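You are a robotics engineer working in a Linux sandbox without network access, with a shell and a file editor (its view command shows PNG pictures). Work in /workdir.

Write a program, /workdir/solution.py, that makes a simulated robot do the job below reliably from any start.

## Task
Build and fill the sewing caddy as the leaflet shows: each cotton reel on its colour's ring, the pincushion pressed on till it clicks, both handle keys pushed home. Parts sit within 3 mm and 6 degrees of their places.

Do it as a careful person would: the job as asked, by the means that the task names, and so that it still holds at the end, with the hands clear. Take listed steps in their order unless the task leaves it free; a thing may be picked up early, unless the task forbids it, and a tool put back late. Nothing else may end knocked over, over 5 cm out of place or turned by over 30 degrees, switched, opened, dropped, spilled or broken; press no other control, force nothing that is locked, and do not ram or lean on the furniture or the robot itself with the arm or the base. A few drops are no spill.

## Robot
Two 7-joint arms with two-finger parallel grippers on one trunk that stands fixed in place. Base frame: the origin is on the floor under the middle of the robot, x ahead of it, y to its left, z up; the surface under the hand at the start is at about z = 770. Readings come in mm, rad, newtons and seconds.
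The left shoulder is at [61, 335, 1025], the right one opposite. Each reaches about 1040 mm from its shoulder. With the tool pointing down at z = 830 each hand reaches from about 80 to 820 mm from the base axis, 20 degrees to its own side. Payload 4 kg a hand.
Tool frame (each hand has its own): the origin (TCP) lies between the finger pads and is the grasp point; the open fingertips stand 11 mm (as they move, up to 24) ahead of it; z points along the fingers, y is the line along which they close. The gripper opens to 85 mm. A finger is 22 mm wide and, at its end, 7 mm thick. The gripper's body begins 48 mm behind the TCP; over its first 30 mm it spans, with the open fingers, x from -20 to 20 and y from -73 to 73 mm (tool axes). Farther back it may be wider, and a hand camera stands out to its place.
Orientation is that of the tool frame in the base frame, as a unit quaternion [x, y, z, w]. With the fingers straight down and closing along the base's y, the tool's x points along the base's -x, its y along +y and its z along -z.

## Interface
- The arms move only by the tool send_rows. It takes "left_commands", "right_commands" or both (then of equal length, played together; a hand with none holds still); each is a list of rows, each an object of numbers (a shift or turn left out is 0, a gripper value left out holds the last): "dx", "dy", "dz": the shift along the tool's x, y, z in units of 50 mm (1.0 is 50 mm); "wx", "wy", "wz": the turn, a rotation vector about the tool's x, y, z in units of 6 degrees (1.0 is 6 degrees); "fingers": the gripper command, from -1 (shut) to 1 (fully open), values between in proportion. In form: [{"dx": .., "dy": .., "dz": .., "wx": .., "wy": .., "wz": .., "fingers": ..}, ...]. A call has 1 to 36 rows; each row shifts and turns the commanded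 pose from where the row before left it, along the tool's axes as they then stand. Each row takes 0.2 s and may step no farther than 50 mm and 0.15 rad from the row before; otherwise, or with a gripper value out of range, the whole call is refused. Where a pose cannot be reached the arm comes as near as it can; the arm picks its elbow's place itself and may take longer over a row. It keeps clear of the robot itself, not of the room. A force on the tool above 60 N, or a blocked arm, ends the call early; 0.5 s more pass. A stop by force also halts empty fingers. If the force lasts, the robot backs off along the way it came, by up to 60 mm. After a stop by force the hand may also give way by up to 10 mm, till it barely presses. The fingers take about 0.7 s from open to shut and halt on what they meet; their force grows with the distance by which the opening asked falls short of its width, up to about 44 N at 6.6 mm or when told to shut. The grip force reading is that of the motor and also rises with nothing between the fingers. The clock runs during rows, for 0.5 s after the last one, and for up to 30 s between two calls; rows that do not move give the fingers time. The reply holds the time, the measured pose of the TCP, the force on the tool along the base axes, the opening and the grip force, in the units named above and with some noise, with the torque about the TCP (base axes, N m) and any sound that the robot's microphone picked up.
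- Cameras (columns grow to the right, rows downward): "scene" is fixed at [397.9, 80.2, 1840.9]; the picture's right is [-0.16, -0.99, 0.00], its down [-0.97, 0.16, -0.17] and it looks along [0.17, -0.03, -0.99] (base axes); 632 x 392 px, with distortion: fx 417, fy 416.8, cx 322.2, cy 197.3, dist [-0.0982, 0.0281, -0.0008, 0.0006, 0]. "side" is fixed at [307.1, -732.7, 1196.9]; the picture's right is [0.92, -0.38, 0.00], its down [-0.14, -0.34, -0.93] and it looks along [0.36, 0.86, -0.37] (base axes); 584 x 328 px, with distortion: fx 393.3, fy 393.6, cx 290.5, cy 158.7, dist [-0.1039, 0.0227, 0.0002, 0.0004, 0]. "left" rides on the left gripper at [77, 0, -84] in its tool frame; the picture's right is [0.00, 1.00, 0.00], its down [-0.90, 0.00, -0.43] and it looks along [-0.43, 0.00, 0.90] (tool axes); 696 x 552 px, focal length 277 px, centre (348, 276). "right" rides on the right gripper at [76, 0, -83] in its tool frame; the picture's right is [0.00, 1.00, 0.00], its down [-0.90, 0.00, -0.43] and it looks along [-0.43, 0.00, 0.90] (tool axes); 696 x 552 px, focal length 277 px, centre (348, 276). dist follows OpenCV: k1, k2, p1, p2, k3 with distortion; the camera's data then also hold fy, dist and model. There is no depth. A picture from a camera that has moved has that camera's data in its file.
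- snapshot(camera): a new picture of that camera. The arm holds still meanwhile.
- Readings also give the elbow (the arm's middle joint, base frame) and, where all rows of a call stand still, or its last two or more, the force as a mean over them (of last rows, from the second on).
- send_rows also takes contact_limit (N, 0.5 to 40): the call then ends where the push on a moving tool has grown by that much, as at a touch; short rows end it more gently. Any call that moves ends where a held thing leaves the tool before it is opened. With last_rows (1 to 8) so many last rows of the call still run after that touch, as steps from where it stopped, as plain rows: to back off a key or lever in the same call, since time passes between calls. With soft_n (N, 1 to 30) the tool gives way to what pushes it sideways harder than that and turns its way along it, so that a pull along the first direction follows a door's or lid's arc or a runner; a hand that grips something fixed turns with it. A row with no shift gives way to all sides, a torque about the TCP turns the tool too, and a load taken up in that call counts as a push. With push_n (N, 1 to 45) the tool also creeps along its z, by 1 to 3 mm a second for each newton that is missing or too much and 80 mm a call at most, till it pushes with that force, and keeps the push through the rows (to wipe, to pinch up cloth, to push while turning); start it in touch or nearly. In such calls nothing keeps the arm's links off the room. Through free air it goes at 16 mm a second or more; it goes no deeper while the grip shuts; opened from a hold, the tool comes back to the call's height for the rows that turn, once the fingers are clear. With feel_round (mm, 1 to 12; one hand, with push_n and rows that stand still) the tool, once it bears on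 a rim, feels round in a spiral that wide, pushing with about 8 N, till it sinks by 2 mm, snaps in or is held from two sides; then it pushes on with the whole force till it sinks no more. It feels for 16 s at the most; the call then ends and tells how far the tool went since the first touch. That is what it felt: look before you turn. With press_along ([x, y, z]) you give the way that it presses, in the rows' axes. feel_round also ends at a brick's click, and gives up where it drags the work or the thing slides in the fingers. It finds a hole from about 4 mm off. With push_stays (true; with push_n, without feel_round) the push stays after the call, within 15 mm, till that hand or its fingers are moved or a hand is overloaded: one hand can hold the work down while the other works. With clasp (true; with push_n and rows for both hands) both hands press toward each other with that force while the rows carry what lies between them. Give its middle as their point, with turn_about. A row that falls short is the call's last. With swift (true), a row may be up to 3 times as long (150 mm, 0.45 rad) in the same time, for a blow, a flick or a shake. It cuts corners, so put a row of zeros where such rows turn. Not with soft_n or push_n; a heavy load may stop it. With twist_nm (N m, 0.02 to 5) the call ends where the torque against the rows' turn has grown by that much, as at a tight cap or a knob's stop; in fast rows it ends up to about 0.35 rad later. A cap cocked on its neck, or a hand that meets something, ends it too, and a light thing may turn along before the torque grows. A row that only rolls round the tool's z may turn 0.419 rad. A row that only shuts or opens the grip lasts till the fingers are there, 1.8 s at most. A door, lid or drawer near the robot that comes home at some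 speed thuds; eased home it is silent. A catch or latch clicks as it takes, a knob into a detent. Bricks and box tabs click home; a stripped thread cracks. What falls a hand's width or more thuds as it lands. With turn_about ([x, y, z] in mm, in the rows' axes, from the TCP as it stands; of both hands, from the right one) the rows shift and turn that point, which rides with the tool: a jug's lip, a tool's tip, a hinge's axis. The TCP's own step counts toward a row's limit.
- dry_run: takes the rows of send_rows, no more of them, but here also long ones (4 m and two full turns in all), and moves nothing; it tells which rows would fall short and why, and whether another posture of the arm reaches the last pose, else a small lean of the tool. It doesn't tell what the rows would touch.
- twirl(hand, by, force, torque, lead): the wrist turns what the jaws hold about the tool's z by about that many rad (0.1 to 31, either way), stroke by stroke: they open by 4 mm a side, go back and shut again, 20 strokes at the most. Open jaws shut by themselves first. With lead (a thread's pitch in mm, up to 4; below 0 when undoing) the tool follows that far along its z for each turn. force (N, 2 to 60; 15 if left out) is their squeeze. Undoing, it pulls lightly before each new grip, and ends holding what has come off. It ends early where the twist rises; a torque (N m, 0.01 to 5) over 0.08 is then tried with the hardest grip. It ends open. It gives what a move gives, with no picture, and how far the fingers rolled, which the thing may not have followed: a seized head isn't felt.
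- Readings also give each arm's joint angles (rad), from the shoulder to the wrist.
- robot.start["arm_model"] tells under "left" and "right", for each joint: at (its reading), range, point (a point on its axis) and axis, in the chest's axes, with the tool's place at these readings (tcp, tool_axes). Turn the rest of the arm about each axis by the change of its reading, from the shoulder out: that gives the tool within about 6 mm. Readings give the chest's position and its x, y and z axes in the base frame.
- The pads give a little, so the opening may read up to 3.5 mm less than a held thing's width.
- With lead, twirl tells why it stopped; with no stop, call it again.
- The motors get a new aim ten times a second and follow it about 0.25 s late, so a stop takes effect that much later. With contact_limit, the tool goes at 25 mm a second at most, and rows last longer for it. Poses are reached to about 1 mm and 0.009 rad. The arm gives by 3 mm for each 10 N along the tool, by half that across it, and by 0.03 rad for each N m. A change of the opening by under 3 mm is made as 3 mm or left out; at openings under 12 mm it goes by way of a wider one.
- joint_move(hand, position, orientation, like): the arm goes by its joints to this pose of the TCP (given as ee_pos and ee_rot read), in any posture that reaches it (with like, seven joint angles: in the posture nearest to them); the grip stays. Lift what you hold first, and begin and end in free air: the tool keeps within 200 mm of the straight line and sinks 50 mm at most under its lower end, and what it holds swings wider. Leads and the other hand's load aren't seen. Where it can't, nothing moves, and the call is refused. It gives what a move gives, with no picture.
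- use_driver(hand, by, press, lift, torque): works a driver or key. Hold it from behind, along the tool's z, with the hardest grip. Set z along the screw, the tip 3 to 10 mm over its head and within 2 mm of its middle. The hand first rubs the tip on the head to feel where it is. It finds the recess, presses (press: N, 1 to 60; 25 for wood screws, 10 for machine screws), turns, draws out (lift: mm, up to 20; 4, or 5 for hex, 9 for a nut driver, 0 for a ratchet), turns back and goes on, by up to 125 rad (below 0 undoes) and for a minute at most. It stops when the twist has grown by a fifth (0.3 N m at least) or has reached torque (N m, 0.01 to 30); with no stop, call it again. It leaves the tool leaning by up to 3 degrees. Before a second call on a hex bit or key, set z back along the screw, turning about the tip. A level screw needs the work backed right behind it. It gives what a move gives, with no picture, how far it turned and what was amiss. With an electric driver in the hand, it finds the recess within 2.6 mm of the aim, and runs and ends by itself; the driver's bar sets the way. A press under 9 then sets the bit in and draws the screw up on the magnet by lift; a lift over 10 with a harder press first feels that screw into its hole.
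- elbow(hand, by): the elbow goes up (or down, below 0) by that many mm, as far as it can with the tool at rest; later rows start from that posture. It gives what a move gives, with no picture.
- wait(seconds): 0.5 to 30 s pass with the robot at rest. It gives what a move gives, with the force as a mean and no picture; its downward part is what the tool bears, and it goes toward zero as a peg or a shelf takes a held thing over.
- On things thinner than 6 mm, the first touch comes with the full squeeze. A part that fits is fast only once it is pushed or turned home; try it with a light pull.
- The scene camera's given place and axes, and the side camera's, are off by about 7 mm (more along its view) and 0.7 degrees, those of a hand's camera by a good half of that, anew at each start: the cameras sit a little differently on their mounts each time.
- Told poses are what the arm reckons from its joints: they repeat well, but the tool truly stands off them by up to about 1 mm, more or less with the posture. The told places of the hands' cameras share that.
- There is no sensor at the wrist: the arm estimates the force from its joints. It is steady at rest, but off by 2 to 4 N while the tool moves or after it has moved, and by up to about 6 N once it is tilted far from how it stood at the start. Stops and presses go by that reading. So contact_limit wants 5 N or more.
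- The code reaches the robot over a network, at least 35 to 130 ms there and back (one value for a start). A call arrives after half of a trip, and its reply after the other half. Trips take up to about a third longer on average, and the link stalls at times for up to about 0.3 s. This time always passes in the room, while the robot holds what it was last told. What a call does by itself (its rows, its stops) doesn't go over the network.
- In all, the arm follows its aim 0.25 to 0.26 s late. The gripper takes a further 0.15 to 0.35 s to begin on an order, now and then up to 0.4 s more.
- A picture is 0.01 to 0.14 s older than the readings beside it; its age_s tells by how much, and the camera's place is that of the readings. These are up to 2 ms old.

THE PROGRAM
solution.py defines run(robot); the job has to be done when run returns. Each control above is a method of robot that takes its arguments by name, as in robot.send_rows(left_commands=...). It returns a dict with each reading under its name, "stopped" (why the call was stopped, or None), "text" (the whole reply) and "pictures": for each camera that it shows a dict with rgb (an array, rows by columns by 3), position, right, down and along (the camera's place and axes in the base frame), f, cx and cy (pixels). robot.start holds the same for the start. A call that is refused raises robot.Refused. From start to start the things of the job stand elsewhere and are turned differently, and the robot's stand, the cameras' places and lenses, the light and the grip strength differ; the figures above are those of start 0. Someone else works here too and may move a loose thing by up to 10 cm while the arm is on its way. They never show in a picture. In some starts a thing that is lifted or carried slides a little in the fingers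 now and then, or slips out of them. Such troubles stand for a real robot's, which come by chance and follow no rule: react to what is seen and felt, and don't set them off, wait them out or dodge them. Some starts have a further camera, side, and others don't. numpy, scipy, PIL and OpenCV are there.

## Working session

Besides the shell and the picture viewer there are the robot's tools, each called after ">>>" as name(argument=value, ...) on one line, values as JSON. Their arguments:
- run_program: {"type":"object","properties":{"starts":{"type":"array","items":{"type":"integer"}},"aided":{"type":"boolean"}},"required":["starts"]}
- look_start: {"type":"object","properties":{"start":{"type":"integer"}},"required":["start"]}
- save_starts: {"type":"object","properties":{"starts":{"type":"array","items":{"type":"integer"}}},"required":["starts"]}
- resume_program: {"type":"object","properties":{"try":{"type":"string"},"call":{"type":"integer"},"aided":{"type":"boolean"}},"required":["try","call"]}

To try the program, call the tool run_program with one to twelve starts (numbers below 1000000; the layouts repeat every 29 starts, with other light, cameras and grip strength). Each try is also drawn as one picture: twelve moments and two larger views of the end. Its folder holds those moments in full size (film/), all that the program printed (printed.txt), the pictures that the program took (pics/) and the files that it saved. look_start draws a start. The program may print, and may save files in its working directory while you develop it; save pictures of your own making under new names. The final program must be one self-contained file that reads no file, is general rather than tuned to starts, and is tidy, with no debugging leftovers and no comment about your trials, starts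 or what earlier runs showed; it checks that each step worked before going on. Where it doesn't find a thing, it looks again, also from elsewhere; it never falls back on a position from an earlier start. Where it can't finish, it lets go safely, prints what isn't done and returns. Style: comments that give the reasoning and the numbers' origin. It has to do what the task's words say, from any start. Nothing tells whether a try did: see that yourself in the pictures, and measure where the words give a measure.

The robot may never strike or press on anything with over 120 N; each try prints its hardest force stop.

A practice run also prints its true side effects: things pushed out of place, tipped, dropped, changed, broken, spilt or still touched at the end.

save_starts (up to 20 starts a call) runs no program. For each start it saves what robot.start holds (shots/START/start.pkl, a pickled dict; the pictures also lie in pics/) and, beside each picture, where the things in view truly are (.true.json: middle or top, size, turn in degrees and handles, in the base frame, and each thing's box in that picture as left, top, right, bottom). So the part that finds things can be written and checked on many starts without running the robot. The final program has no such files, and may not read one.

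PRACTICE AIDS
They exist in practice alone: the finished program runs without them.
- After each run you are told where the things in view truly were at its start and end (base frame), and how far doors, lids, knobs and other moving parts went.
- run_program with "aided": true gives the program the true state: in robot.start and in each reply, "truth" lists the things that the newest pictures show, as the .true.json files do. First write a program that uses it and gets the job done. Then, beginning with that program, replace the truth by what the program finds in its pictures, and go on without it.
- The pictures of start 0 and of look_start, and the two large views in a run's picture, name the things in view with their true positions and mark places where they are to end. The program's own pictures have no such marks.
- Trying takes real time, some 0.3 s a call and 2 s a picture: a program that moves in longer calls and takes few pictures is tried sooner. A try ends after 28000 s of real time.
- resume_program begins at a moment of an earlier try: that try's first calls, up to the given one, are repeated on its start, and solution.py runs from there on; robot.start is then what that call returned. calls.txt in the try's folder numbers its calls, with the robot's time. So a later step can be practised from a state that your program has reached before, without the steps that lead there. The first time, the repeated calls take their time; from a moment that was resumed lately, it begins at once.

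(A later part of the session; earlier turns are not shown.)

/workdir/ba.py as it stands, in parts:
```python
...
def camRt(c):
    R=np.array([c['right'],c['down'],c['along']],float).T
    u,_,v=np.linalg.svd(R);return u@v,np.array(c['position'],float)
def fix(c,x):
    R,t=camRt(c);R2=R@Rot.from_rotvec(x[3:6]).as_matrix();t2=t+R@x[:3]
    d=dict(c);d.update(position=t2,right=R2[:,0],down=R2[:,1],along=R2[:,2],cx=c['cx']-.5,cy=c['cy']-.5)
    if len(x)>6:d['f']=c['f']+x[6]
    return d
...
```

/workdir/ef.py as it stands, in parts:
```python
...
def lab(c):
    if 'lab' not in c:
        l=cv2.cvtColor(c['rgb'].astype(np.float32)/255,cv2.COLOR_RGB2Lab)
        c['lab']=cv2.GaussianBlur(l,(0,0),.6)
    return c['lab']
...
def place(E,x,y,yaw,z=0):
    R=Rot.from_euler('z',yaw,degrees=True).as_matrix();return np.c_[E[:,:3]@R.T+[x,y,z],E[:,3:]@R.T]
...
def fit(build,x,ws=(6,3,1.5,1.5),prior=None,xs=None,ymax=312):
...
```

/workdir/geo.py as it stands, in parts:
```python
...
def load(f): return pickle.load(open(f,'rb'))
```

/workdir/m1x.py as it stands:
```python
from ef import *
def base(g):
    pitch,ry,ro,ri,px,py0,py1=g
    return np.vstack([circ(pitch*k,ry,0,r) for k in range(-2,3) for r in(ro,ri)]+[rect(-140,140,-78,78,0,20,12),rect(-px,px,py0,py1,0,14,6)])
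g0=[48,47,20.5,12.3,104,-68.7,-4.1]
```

View /workdir/tmp/a.png

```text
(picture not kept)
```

```bash
cd /workdir; cat > m7.py <<'E'
from ef import *
import m1x,glob
D='runs/005_start0/'
def toolR(c):
    R,_=camRt(c);C=np.array([[0,-.9024,-.4309],[1,0,0],[0,-.4309,.9024]]);return R@C.T
for sd,names,h0 in (('r','rb0 rb1 rb2 rb3 rb4 rb5 rb6 rbc0 rbc1',[0,1,-12,-.009,-.01,.003]),('l','lb0 lb1 lb2 lb3 lb4 lb5',[0,-2,-5,.005,0,0])):
    names=names.split();DD=[load(D+n+'.pkl') for n in names]
    for d in DD: lab(d['pic'])
    for n,d in zip(names,DD): print(n,d['p'],'cam-(p+R c)',np.array(d['pic']['position'])-d['p']-toolR(d['pic'])@[76.5,0,-84])
    for mode in ('cam','tcp'):
        P=[dict(d['pic']) for d in DD]
        if mode=='tcp':
            for p,d in zip(P,DD): p['position']=d['p']+toolR(p)@[76.5,0,-84]
        E0=m1x.base(m1x.g0)
        x=fit(lambda x:[(fix(p,x[:6]),place(E0,*x[6:10])) for p in P],h0+[563,27,169.6,806],xs=[1,1,1,.003,.003,.003,1,1,1,1])
        print(mode,x[:3],np.degrees(x[3:6]),'pose',x[6:10])
        Y=np.array([fit(lambda y:[(fix(p,x[:6]),place(E0,*y))],x[6:10],(2,1.5))-x[6:10] for p in P]);print('  sd',Y.std(0))
E
python3 m7.py | grep -v '^med.* [0-9][0-9][0-9]$'
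```

```text
rb0 [463.2  -8.7 988.4] cam-(p+R c) [ 0.875  0.266 -1.765]
rb1 [481.1  -1.9 910.4] cam-(p+R c) [ 0.627  0.074 -1.592]
rb2 [546.5 -60.1 920.7] cam-(p+R c) [ 1.172  0.209 -1.5  ]
rb3 [514.5  54.9 948.4] cam-(p+R c) [ 0.807  0.519 -1.785]
rb4 [557.7  55.3 955.9] cam-(p+R c) [ 0.692  0.341 -1.656]
rb5 [444.  -41.1 870.9] cam-(p+R c) [ 1.51   0.305 -1.483]
rb6 [579.5 -22.7 948.8] cam-(p+R c) [ 1.432 -0.227 -1.559]
rbc0 [581.  -16.2 861.6] cam-(p+R c) [ 0.655  0.178 -1.57 ]
rbc1 [409.2  20.1 861.6] cam-(p+R c) [ 1.31   0.593 -1.548]
med 0.155 2594
cam [  0.206   1.615 -11.475] [-0.383 -0.671  0.301] pose [563.402  27.146 169.65  805.634]
  sd [0.146 0.101 0.05  0.112]
med 0.142 2592
tcp [ -0.005   1.09  -10.793] [-0.516 -0.569  0.123] pose [562.396  26.919 169.84  806.394]
  sd [0.111 0.104 0.041 0.092]
lb0 [464.2  63.  987.3] cam-(p+R c) [ 1.173 -0.731  0.073]
lb1 [480.9  55.8 910.4] cam-(p+R c) [ 1.31  -0.948  0.169]
lb2 [546.9 113.9 921.1] cam-(p+R c) [ 0.672 -0.867 -0.13 ]
lb3 [514.8  -1.2 947.3] cam-(p+R c) [ 1.125 -0.877  0.029]
lb4 [556.9  -1.7 956.3] cam-(p+R c) [1.363 0.064 0.37 ]
lb5 [453.9  85.  879.8] cam-(p+R c) [ 0.939 -0.516  0.063]
med 0.15 1826
cam [-0.004 -2.425 -4.626] [ 0.22  -0.051  0.28 ] pose [563.7    26.534 169.5   805.278]
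  sd [0.16  0.15  0.038 0.084]
med 0.148 1825
tcp [ 0.598 -3.007 -5.225] [ 0.144 -0.189  0.594] pose [562.7    27.013 169.179 805.579]
  sd [0.125 0.07  0.052 0.115]
```

```bash
cd /workdir && ls && cat explib.py && cat ef.py
```

```text
ba.py
ef.py
explib.py
geo.py
kin.py
m1.py
m1x.py
m2.py
m3.py
m4.py
m5.py
m6.py
m7.py
mont.py
ortho.py
pics
runs
shots
solution.py
start0
tmp
import numpy as np, pickle, math
from scipy.spatial.transform import Rotation as Rot
def log(*a):
    with open('log.txt','a') as f: print(*a,file=f)
def down(yaw_deg=0.0,pitch=0.0):
    R0=np.diag([-1.,1,-1])
    return Rot.from_euler('z',yaw_deg,degrees=True).as_matrix()@Rot.from_euler('y',-pitch,degrees=True).as_matrix()@R0
class Arm:
    def __init__(s,robot,side):
        s.r=robot;s.side=side;s.take(robot.start);s.sync();s.n=0
    def take(s,rep):
        s.rep=rep
        s.p=np.array(rep[s.side+'_ee_pos'],float);s.R=Rot.from_quat(rep[s.side+'_ee_rot']).as_matrix()
        s.F=np.array(rep[s.side+'_wrist_force'],float);s.w=rep[s.side+'_gripper_width']
    def sync(s): s.cp=s.p.copy();s.cR=s.R.copy()
    def rows(s,p0,R0,p1,R1,step=40,fingers=None):
        rv=Rot.from_matrix(R0.T@R1).as_rotvec()
        n=max(1,int(math.ceil(max(np.linalg.norm(p1-p0)/step,np.linalg.norm(rv)/0.14))))
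        out=[];R=R0
        for i in range(n):
            d=R.T@(p1-p0)/n/50;w=np.degrees(rv/n)/6
            row=dict(dx=d[0],dy=d[1],dz=d[2],wx=w[0],wy=w[1],wz=w[2])
            if fingers is not None: row['fingers']=fingers
            out.append({k:float(v) for k,v in row.items()});R=R@Rot.from_rotvec(rv/n).as_matrix()
        return out
    def go(s,p,R=None,step=40,fingers=None,**kw):
        p=np.array(p,float);R=s.cR if R is None else R
        rows=s.rows(s.cp,s.cR,p,R,step,fingers)
        for i in range(0,len(rows),36):
            rep=s.r.send_rows(**{s.side+'_commands':rows[i:i+36]},**kw)
            s.take(rep)
            if rep['stopped']: break
        s.cp=p;s.cR=R
        log(s.side,'go',p.round(1),'err',(s.p-p).round(1),'rot',np.degrees(Rot.from_matrix(R.T@s.R).as_rotvec()).round(2),'F',s.F,'w',s.w,'M',rep[s.side+'_moment'],'t',rep['time_s'],'' if rep['stopped'] else extra(rep))
        if rep['stopped']: log('   STOP',extra(rep));s.sync()
        return rep
    def snap(s,name,cam=None):
        rep=s.r.snapshot(camera=cam or s.side)
        pic=rep['pictures'][cam or s.side]
        pickle.dump(dict(pic=pic,p=s.p,R=s.R,w=s.w,truth=rep.get('truth')),open(name+'.pkl','wb'))
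        return pic

CAM=np.array([77,0,-84.])
def tool(head,tilt): return down(head+180,-tilt)
def fr(x,y,yaw,z):
    R=Rot.from_euler('z',yaw,degrees=True).as_matrix()
    return lambda a,b,c:R@[a,b,c]+[x,y,z]
Z=np.array([0,0,1.])
def still(A,n=2,f=None,**kw):
    r=A.r.send_rows(**{A.side+'_commands':[{} if f is None else dict(fingers=f)]*n},**kw);A.take(r)
    log('  still',f,kw,'err',(A.p-A.cp).round(1),'F',A.F,'w',A.w,r[A.side+'_grasp_force'],r['time_s'],extra(r));return r
def extra(r): return [l for l in r['text'].split('\n') if not l.startswith(('left_','right_','chest','time_s','left joints','right joints'))]
def op(w): return w/85*2-1
# offline edge fitting used for measuring the kit
from geo import *
from ba import fix,camRt
from scipy.optimize import least_squares
from scipy.spatial.transform import Rotation as Rot
def lab(c):
    if 'lab' not in c:
        l=cv2.cvtColor(c['rgb'].astype(np.float32)/255,cv2.COLOR_RGB2Lab)
        c['lab']=cv2.GaussianBlur(l,(0,0),.6)
    return c['lab']
def seg(a,b,n=8,trim=.08):
    a=np.array(a,float);b=np.array(b,float);s=np.linspace(trim,1-trim,n)[:,None]
    return np.c_[a+(b-a)*s,np.tile((b-a)/np.linalg.norm(b-a),(n,1))]
def circ(x,y,z,r,n=24):
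    a=np.arange(n)*2*np.pi/n
    return np.c_[x+r*np.cos(a),y+r*np.sin(a),z+0*a,-np.sin(a),np.cos(a),0*a]
def rect(x0,x1,y0,y1,z,nx=8,ny=8):
    return np.vstack([seg((x0,y0,z),(x1,y0,z),nx),seg((x0,y1,z),(x1,y1,z),nx),seg((x0,y0,z),(x0,y1,z),ny),seg((x1,y0,z),(x1,y1,z),ny)])
def flank(x,y,z0,z1,r0,r1,eye,n=8):
    d=np.array([eye[0]-x,eye[1]-y]);D=np.linalg.norm(d);a=np.arctan2(d[1],d[0]);b=np.arccos(min(.99,r0/D))
    return np.vstack([seg((x+r0*np.cos(a+s*b),y+r0*np.sin(a+s*b),z0),(x+r1*np.cos(a+s*b),y+r1*np.sin(a+s*b),z1),n) for s in(-1,1)])
def place(E,x,y,yaw,z=0):
    R=Rot.from_euler('z',yaw,degrees=True).as_matrix();return np.c_[E[:,:3]@R.T+[x,y,z],E[:,3:]@R.T]
def measure(c,E,w,ymax=312):
    u=proj(c,E[:,:3]);t=proj(c,E[:,:3]+.1*E[:,3:])-u;t/=np.linalg.norm(t,axis=1)[:,None]+1e-9;n=np.c_[-t[:,1],t[:,0]]
    s=np.arange(-w-1,w+1.01,.25);L=lab(c);pr=0
    for o in(-1,0,1):
        q=(u[:,None]+n[:,None]*s[None,:,None]+t[:,None]*o).astype(np.float32);pr=pr+cv2.remap(L,q[...,0],q[...,1],cv2.INTER_CUBIC)/3
    g=np.linalg.norm(pr[:,4:]-pr[:,:-4],axis=2);s=s[2:-2]
    pk=(g[:,1:-1]>=g[:,2:])&(g[:,1:-1]>g[:,:-2]);sc=np.where(pk,g[:,1:-1]*np.exp(-.5*(s[1:-1]/w*1.2)**2),0);k=sc.argmax(1)+1;i=np.arange(len(k))
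    a,b,cc=g[i,k-1],g[i,k],g[i,k+1];off=s[k]+.25*.5*(a-cc)/np.minimum(a-2*b+cc,-1e-6)
    ok=(sc.max(1)>1.5)&(u[:,0]>4)&(u[:,0]<691)&(u[:,1]>4)&(u[:,1]<ymax)
    return u+n*off[:,None],n,ok*np.minimum(b/8,1)
def fit(build,x,ws=(6,3,1.5,1.5),prior=None,xs=None,ymax=312):
    x=np.array(x,float)
    for w in ws:
        M=[measure(c,E,w,ymax) for c,E in build(x)]
        def res(x):
            r=[np.einsum('ij,ij->i',proj(c,E[:,:3])-q,n)*k for (c,E),(q,n,k) in zip(build(x),M)]
            return np.concatenate(r+([prior(x)] if prior else []))
        x=least_squares(res,x,loss='cauchy',f_scale=max(.25,w/6),x_scale=xs if xs is not None else 1,max_nfev=20).x
    r=res(x);print('med',np.median(abs(r[r!=0])).round(3),(r!=0).sum())
    return x
def draw(c,E,s=4,pad=12):
    u=proj(c,E[:,:3]);lo=np.maximum(u.min(0)-pad,0).astype(int);hi=np.minimum(u.max(0)+pad,[696,552]).astype(int)
    im=cv2.resize(c['rgb'][lo[1]:hi[1],lo[0]:hi[0],::-1],None,fx=s,fy=s,interpolation=cv2.INTER_CUBIC)
    im=np.clip((im/255.)**.7*1.2*255,0,255).astype(np.uint8)
    for p in (u-lo+.5)*s-.5: cv2.circle(im,(int(round(p[0])),int(round(p[1]))),1,(255,255,0),-1)
    return im
def tile(ims,out,H=None,W=1900):
    rows=[[]];w=0
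    for im in ims:
        if H: im=cv2.resize(im,None,fx=H/im.shape[0],fy=H/im.shape[0],interpolation=cv2.INTER_AREA)
        im=im[:,:W]
        if w+im.shape[1]>W: rows.append([]);w=0
        rows[-1].append(im);w+=im.shape[1]
    R=[]
    for r in rows:
        h=max(i.shape[0] for i in r);a=np.hstack([np.pad(i,((0,h-i.shape[0]),(0,0),(0,0))) for i in r]);R.append(a)
    w=max(a.shape[1] for a in R)
    cv2.imwrite(out,np.vstack([np.pad(a,((0,0),(0,w-a.shape[1]),(0,0))) for a in R]))
```

```bash
cd /workdir && cat geo.py ba.py kin.py m1x.py m2.py mont.py ortho.py; ls runs; ls shots/0 shots/0/pics
```

```text
import numpy as np, cv2, pickle, json
def ray(cam,uv):
    uv=np.atleast_2d(np.asarray(uv,float))
    K=np.array([[cam['f'],0,cam['cx']],[0,cam.get('fy',cam['f']),cam['cy']],[0,0,1]])
    d=np.asarray(cam.get('dist',np.zeros(5)),float)
    n=cv2.undistortPoints(uv.reshape(-1,1,2),K,d).reshape(-1,2)
    R=np.array([cam['right'],cam['down'],cam['along']],float)
    return np.c_[n,np.ones(len(n))]@R
def onplane(cam,uv,z):
    r=ray(cam,uv);p=np.asarray(cam['position'],float)
    return p+r*((z-p[2])/r[:,2])[:,None]
def tri(obs):
    A=np.zeros((3,3));b=np.zeros(3)
    for cam,uv in obs:
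        r=ray(cam,uv)[0];r/=np.linalg.norm(r)
        M=np.eye(3)-np.outer(r,r);A+=M;b+=M@np.asarray(cam['position'],float)
    return np.linalg.solve(A,b)
def proj(cam,P):
    P=np.atleast_2d(np.asarray(P,float))
    R=np.array([cam['right'],cam['down'],cam['along']],float)
    c=(P-np.asarray(cam['position'],float))@R.T
    x=c[:,0]/c[:,2];y=c[:,1]/c[:,2]
    if 'dist' in cam:
        k1,k2,p1,p2,k3=cam['dist'];r2=x*x+y*y;g=1+k1*r2+k2*r2*r2+k3*r2**3
        x,y=x*g+2*p1*x*y+p2*(r2+2*x*x),y*g+p1*(r2+2*y*y)+2*p2*x*y
    return np.c_[x*cam['f']+cam['cx'],y*cam.get('fy',cam['f'])+cam['cy']]
def load(f): return pickle.load(open(f,'rb'))
from geo import *
import glob,sys
from scipy.spatial.transform import Rotation as Rot
from scipy.optimize import least_squares
from scipy.sparse import lil_matrix
np.set_printoptions(suppress=True,precision=3,linewidth=160)
def camRt(c):
    R=np.array([c['right'],c['down'],c['along']],float).T
    u,_,v=np.linalg.svd(R);return u@v,np.array(c['position'],float)
def fix(c,x):
    R,t=camRt(c);R2=R@Rot.from_rotvec(x[3:6]).as_matrix();t2=t+R@x[:3]
    d=dict(c);d.update(position=t2,right=R2[:,0],down=R2[:,1],along=R2[:,2],cx=c['cx']-.5,cy=c['cy']-.5)
    if len(x)>6:d['f']=c['f']+x[6]
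    return d
def run(files):
    pics=[load(f)['pic'] for f in files]
    sift=cv2.SIFT_create(3000,contrastThreshold=0.012,enable_precise_upscale=True);K=[]
    for p in pics:
        g=cv2.cvtColor(p['rgb'],cv2.COLOR_RGB2GRAY);m=np.full(g.shape,255,np.uint8);m[310:]=0
        k,d=sift.detectAndCompute(g,m);K.append((np.array([q.pt for q in k]),d))
    M=[]
    bf=cv2.BFMatcher()
    for i in range(len(pics)):
        for j in range(i):
            mm=[a for a,b in bf.knnMatch(K[i][1],K[j][1],k=2) if a.distance<0.7*b.distance]
            if len(mm)<8: continue
            M.append((i,j,K[i][0][[a.queryIdx for a in mm]],K[j][0][[a.trainIdx for a in mm]]))
    n=len(pics)
    def res(x,per=False,pts=False):
        C=[fix(p,x[:7]) for p in pics]
        if per:C=[fix(dict(c,cx=348,cy=276),x[7+6*k:13+6*k]) for k,c in enumerate(C)]
        out=[];PP=[]
        for i,j,a,b in M:
            r1=ray(C[i],a);r2=ray(C[j],b);r1/=np.linalg.norm(r1,axis=1)[:,None];r2/=np.linalg.norm(r2,axis=1)[:,None]
            d=C[j]['position']-C[i]['position'];nn=np.cross(r1,r2);s=np.linalg.norm(nn,axis=1)+1e-9
            e=nn@d/s;t1=np.einsum('ij,ij->i',np.cross(d,r2),nn)/s**2
            out.append(e/np.clip(np.abs(t1),150,2000)*277);PP.append(np.c_[C[i]['position']+r1*t1[:,None],s])
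        if pts: return np.vstack(PP),np.concatenate(out)
        if per: out.append((x[7:].reshape(-1,6)/[.3,.3,.3,.001,.001,.001]).ravel()*0.4)
        return np.concatenate(out)
    x=np.zeros(7)
    for sc in (3,1,.4):
        x=least_squares(res,x,loss='cauchy',f_scale=sc,x_scale=[1,1,1,.003,.003,.003,1]).x
        print(x[:3],np.degrees(x[3:6]),x[6],np.median(abs(res(x))),len(res(x)))
    y=least_squares(res,np.r_[x,np.zeros(6*n)],args=(True,),loss='cauchy',f_scale=.4,x_scale=[1,1,1,.003,.003,.003,1]+[1,1,1,.003,.003,.003]*n,max_nfev=15).x
    print(y[:3],np.degrees(y[3:6]),y[6],np.median(abs(res(y,True))));print('per view sd',y[7:].reshape(-1,6).std(0)*[1,1,1,57.3,57.3,57.3])
    P,e=res(y,True,True);P=P[(abs(e)<.5)&(P[:,3]>.3)];h,b=np.histogram(P[:,2],np.arange(760,860,1.));print([(b[i],h[i]) for i in range(len(h)) if h[i]>len(P)*.015])
    return {f.split('/')[-1][:-4]:fix(dict(fix(p,y[:7]),cx=348,cy=276),y[7+6*k:13+6*k]) for k,(f,p) in enumerate(zip(files,pics))}
if __name__=='__main__':
    D='runs/005_start0/';C={}
    C.update(run(sorted(glob.glob(D+'r[bt]*.pkl'))));C.update(run(sorted(glob.glob(D+'l*.pkl'))))
    pickle.dump(C,open('tmp/cal5.pkl','wb'))
import numpy as np
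from scipy.spatial.transform import Rotation as Rot
def rodr(a,t):
    K=np.array([[0,-a[2],a[1]],[a[2],0,-a[0]],[-a[1],a[0],0]])
    return np.eye(3)+np.sin(t)*K+(1-np.cos(t))*K@K
class Kin:
    def __init__(s,start,side):
        m=start['arm_model'][side];C=np.array(start['chest axes']).T;o=np.array(start['chest position'])
        s.q0=np.array(m['at']);s.lim=np.array(m['range']);s.pt=np.array(m['point'])@C.T+o
        s.ax=np.array(m['axis'])@C.T;s.ax/=np.linalg.norm(s.ax,axis=1)[:,None]
        s.tcp=C@np.array(m['tcp'])+o;s.R0=C@np.array(m['tool_axes']).T
    def fk(s,q):
        R=np.eye(3);t=np.zeros(3);P=[];A=[]
        for i in range(7):
            P.append(R@s.pt[i]+t);A.append(R@s.ax[i])
            Ri=rodr(s.ax[i],q[i]-s.q0[i]);t=t+R@(s.pt[i]-Ri@s.pt[i]);R=R@Ri
        return R@s.tcp+t,R@s.R0,np.array(P),np.array(A)
from ef import *
def base(g):
    pitch,ry,ro,ri,px,py0,py1=g
    return np.vstack([circ(pitch*k,ry,0,r) for k in range(-2,3) for r in(ro,ri)]+[rect(-140,140,-78,78,0,20,12),rect(-px,px,py0,py1,0,14,6)])
g0=[48,47,20.5,12.3,104,-68.7,-4.1]
from ef import *
from ortho import *
D='runs/005_start0/';HE=load('tmp/he5.pkl')
def cam(n):
    p=load(D+n+'.pkl')['pic'];lab(p);return fix(p,HE[n[0]][:7])
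def local(c,x,y,yaw,z=0):
    R=Rot.from_euler('z',yaw,degrees=True).as_matrix();d=dict(c)
    d['position']=R.T@(c['position']-[x,y,z])
    for k in('right','down','along'): d[k]=R.T@c[k]
    return d
if __name__=='__main__':
    C=[local(cam(n),*HE['r'][7:11]) for n in 'rb1 rb2 rb3 rb4 rb5 rb6 rbc0 rbc1 rbc2'.split()]
    def post(g,c): return np.vstack([circ(g[0],g[1],g[2],g[3],16),flank(g[0],g[1],-16,g[2]-4,g[4],g[4],c['position'])])
    ims=[]
    for g in ([-70,-36,-8,3.5,4],[0,-36,2,3.2,4.5],[70,-36,14,2.2,3]):
        g=fit(lambda g:[(c,post(g,c)) for c in C],g,(5,3,1.5));print('post',g);ims+=[draw(c,post(g,c),7) for c in (C[4],C[-1])]
    def fl(g): return seg((-100,-68.7,g[0]),(100,-68.7,g[0]),20)
    print('floor',fit(lambda g:[(c,fl(g)) for c in (C[1],C[-1],C[5])],[-18],(4,2)))
    def sl(g): return np.vstack([seg((s*g[0]+t*g[1],-20,-18),(s*g[0]+t*g[1],-55,-18)) for s in(-1,1) for t in(-1,1)])
    print('slot',fit(lambda g:[(c,sl(g)) for c in C],[36,2.8],(2,1.5)))
    def mo(g): return np.vstack([rect(s*g[0]-g[1],s*g[0]+g[1],g[3]-g[2],g[3]+g[2],0,4,8) for s in(-1,1)])
    print('mort',fit(lambda g:[(c,mo(g)) for c in C],[122,7.3,17.3,0],(1.5,1.5)))
    ims.append(plane(cam('rt1'),np.array([580,-245,794.]),np.array([np.cos(np.radians(-79)),np.sin(np.radians(-79)),0]),np.array([-np.sin(np.radians(-79)),np.cos(np.radians(-79)),0]),(-125,125,-125,135),3.3))
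    ims.append(ortho(cam('lt1'),(632,379),-93,796,(-110,130,-160,160),2.8))
    tile(ims,'tmp/a.png')
import sys
from geo import *
def mont(files,out,cols=4,scale=0.68,crop=None):
    ims=[]
    for f in files:
        im=load(f)['pic']['rgb'][:,:,::-1].copy()
        if crop: im=im[crop[0]:crop[1],crop[2]:crop[3]]
        im=cv2.resize(im,None,fx=scale,fy=scale,interpolation=cv2.INTER_AREA if scale<1 else cv2.INTER_CUBIC)
        cv2.putText(im,f.split('/')[-1][:-4],(5,18),0,0.6,(0,0,255),2);ims.append(im)
    while len(ims)%cols: ims.append(ims[0]*0)
    cv2.imwrite(out,np.vstack([np.hstack(ims[i:i+cols]) for i in range(0,len(ims),cols)]))
from geo import *
def ortho(cam,c,yaw,z,ext,s=4,grid=10):
    a=np.radians(yaw);ex=np.array([np.cos(a),np.sin(a),0]);ey=np.array([-np.sin(a),np.cos(a),0])
    return plane(cam,np.array([c[0],c[1],z]),ex,ey,ext,s,grid)
def plane(cam,o,ex,ey,ext,s=4,grid=10):
    xs=np.arange(ext[0],ext[1],1/s);ys=np.arange(ext[3],ext[2],-1/s);X,Y=np.meshgrid(xs,ys)
    P=o+X.reshape(-1,1)*ex+Y.reshape(-1,1)*ey
    uv=proj(cam,P).astype(np.float32).reshape(X.shape+(2,))
    im=cv2.remap(cam['rgb'][:,:,::-1].copy(),uv[...,0],uv[...,1],cv2.INTER_CUBIC)
    im=np.clip((im/255.)**.8*1.25*255,0,255).astype(np.uint8)
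    if grid:
        for x in np.arange(np.ceil(ext[0]/grid)*grid,ext[1],grid):
            for y in np.arange(np.ceil(ext[2]/grid)*grid,ext[3],grid):
                cv2.circle(im,(int(round((x-ext[0])*s)),int(round((ext[3]-y)*s))),1,(255,255,0),-1)
            if x%(2*grid)==0: cv2.putText(im,'%d'%x,(int((x-ext[0])*s)-10,12),0,.4,(255,255,255),1)
        for y in np.arange(np.ceil(ext[2]/grid)*grid,ext[3],grid):
            if y%(2*grid)==0: cv2.putText(im,'%d'%y,(0,int((ext[3]-y)*s)+4),0,.4,(255,255,255),1)
    return im
003_start0
004_start0
005_start0
006_start0
007_start0
008_start0
shots/0:
pics
start.pkl

shots/0/pics:
000_left.json
000_left.png
000_left.true.json
000_right.json
000_right.png
000_right.true.json
000_scene.json
000_scene.png
000_scene.true.json
000_side.json
000_side.png
000_side.true.json
```

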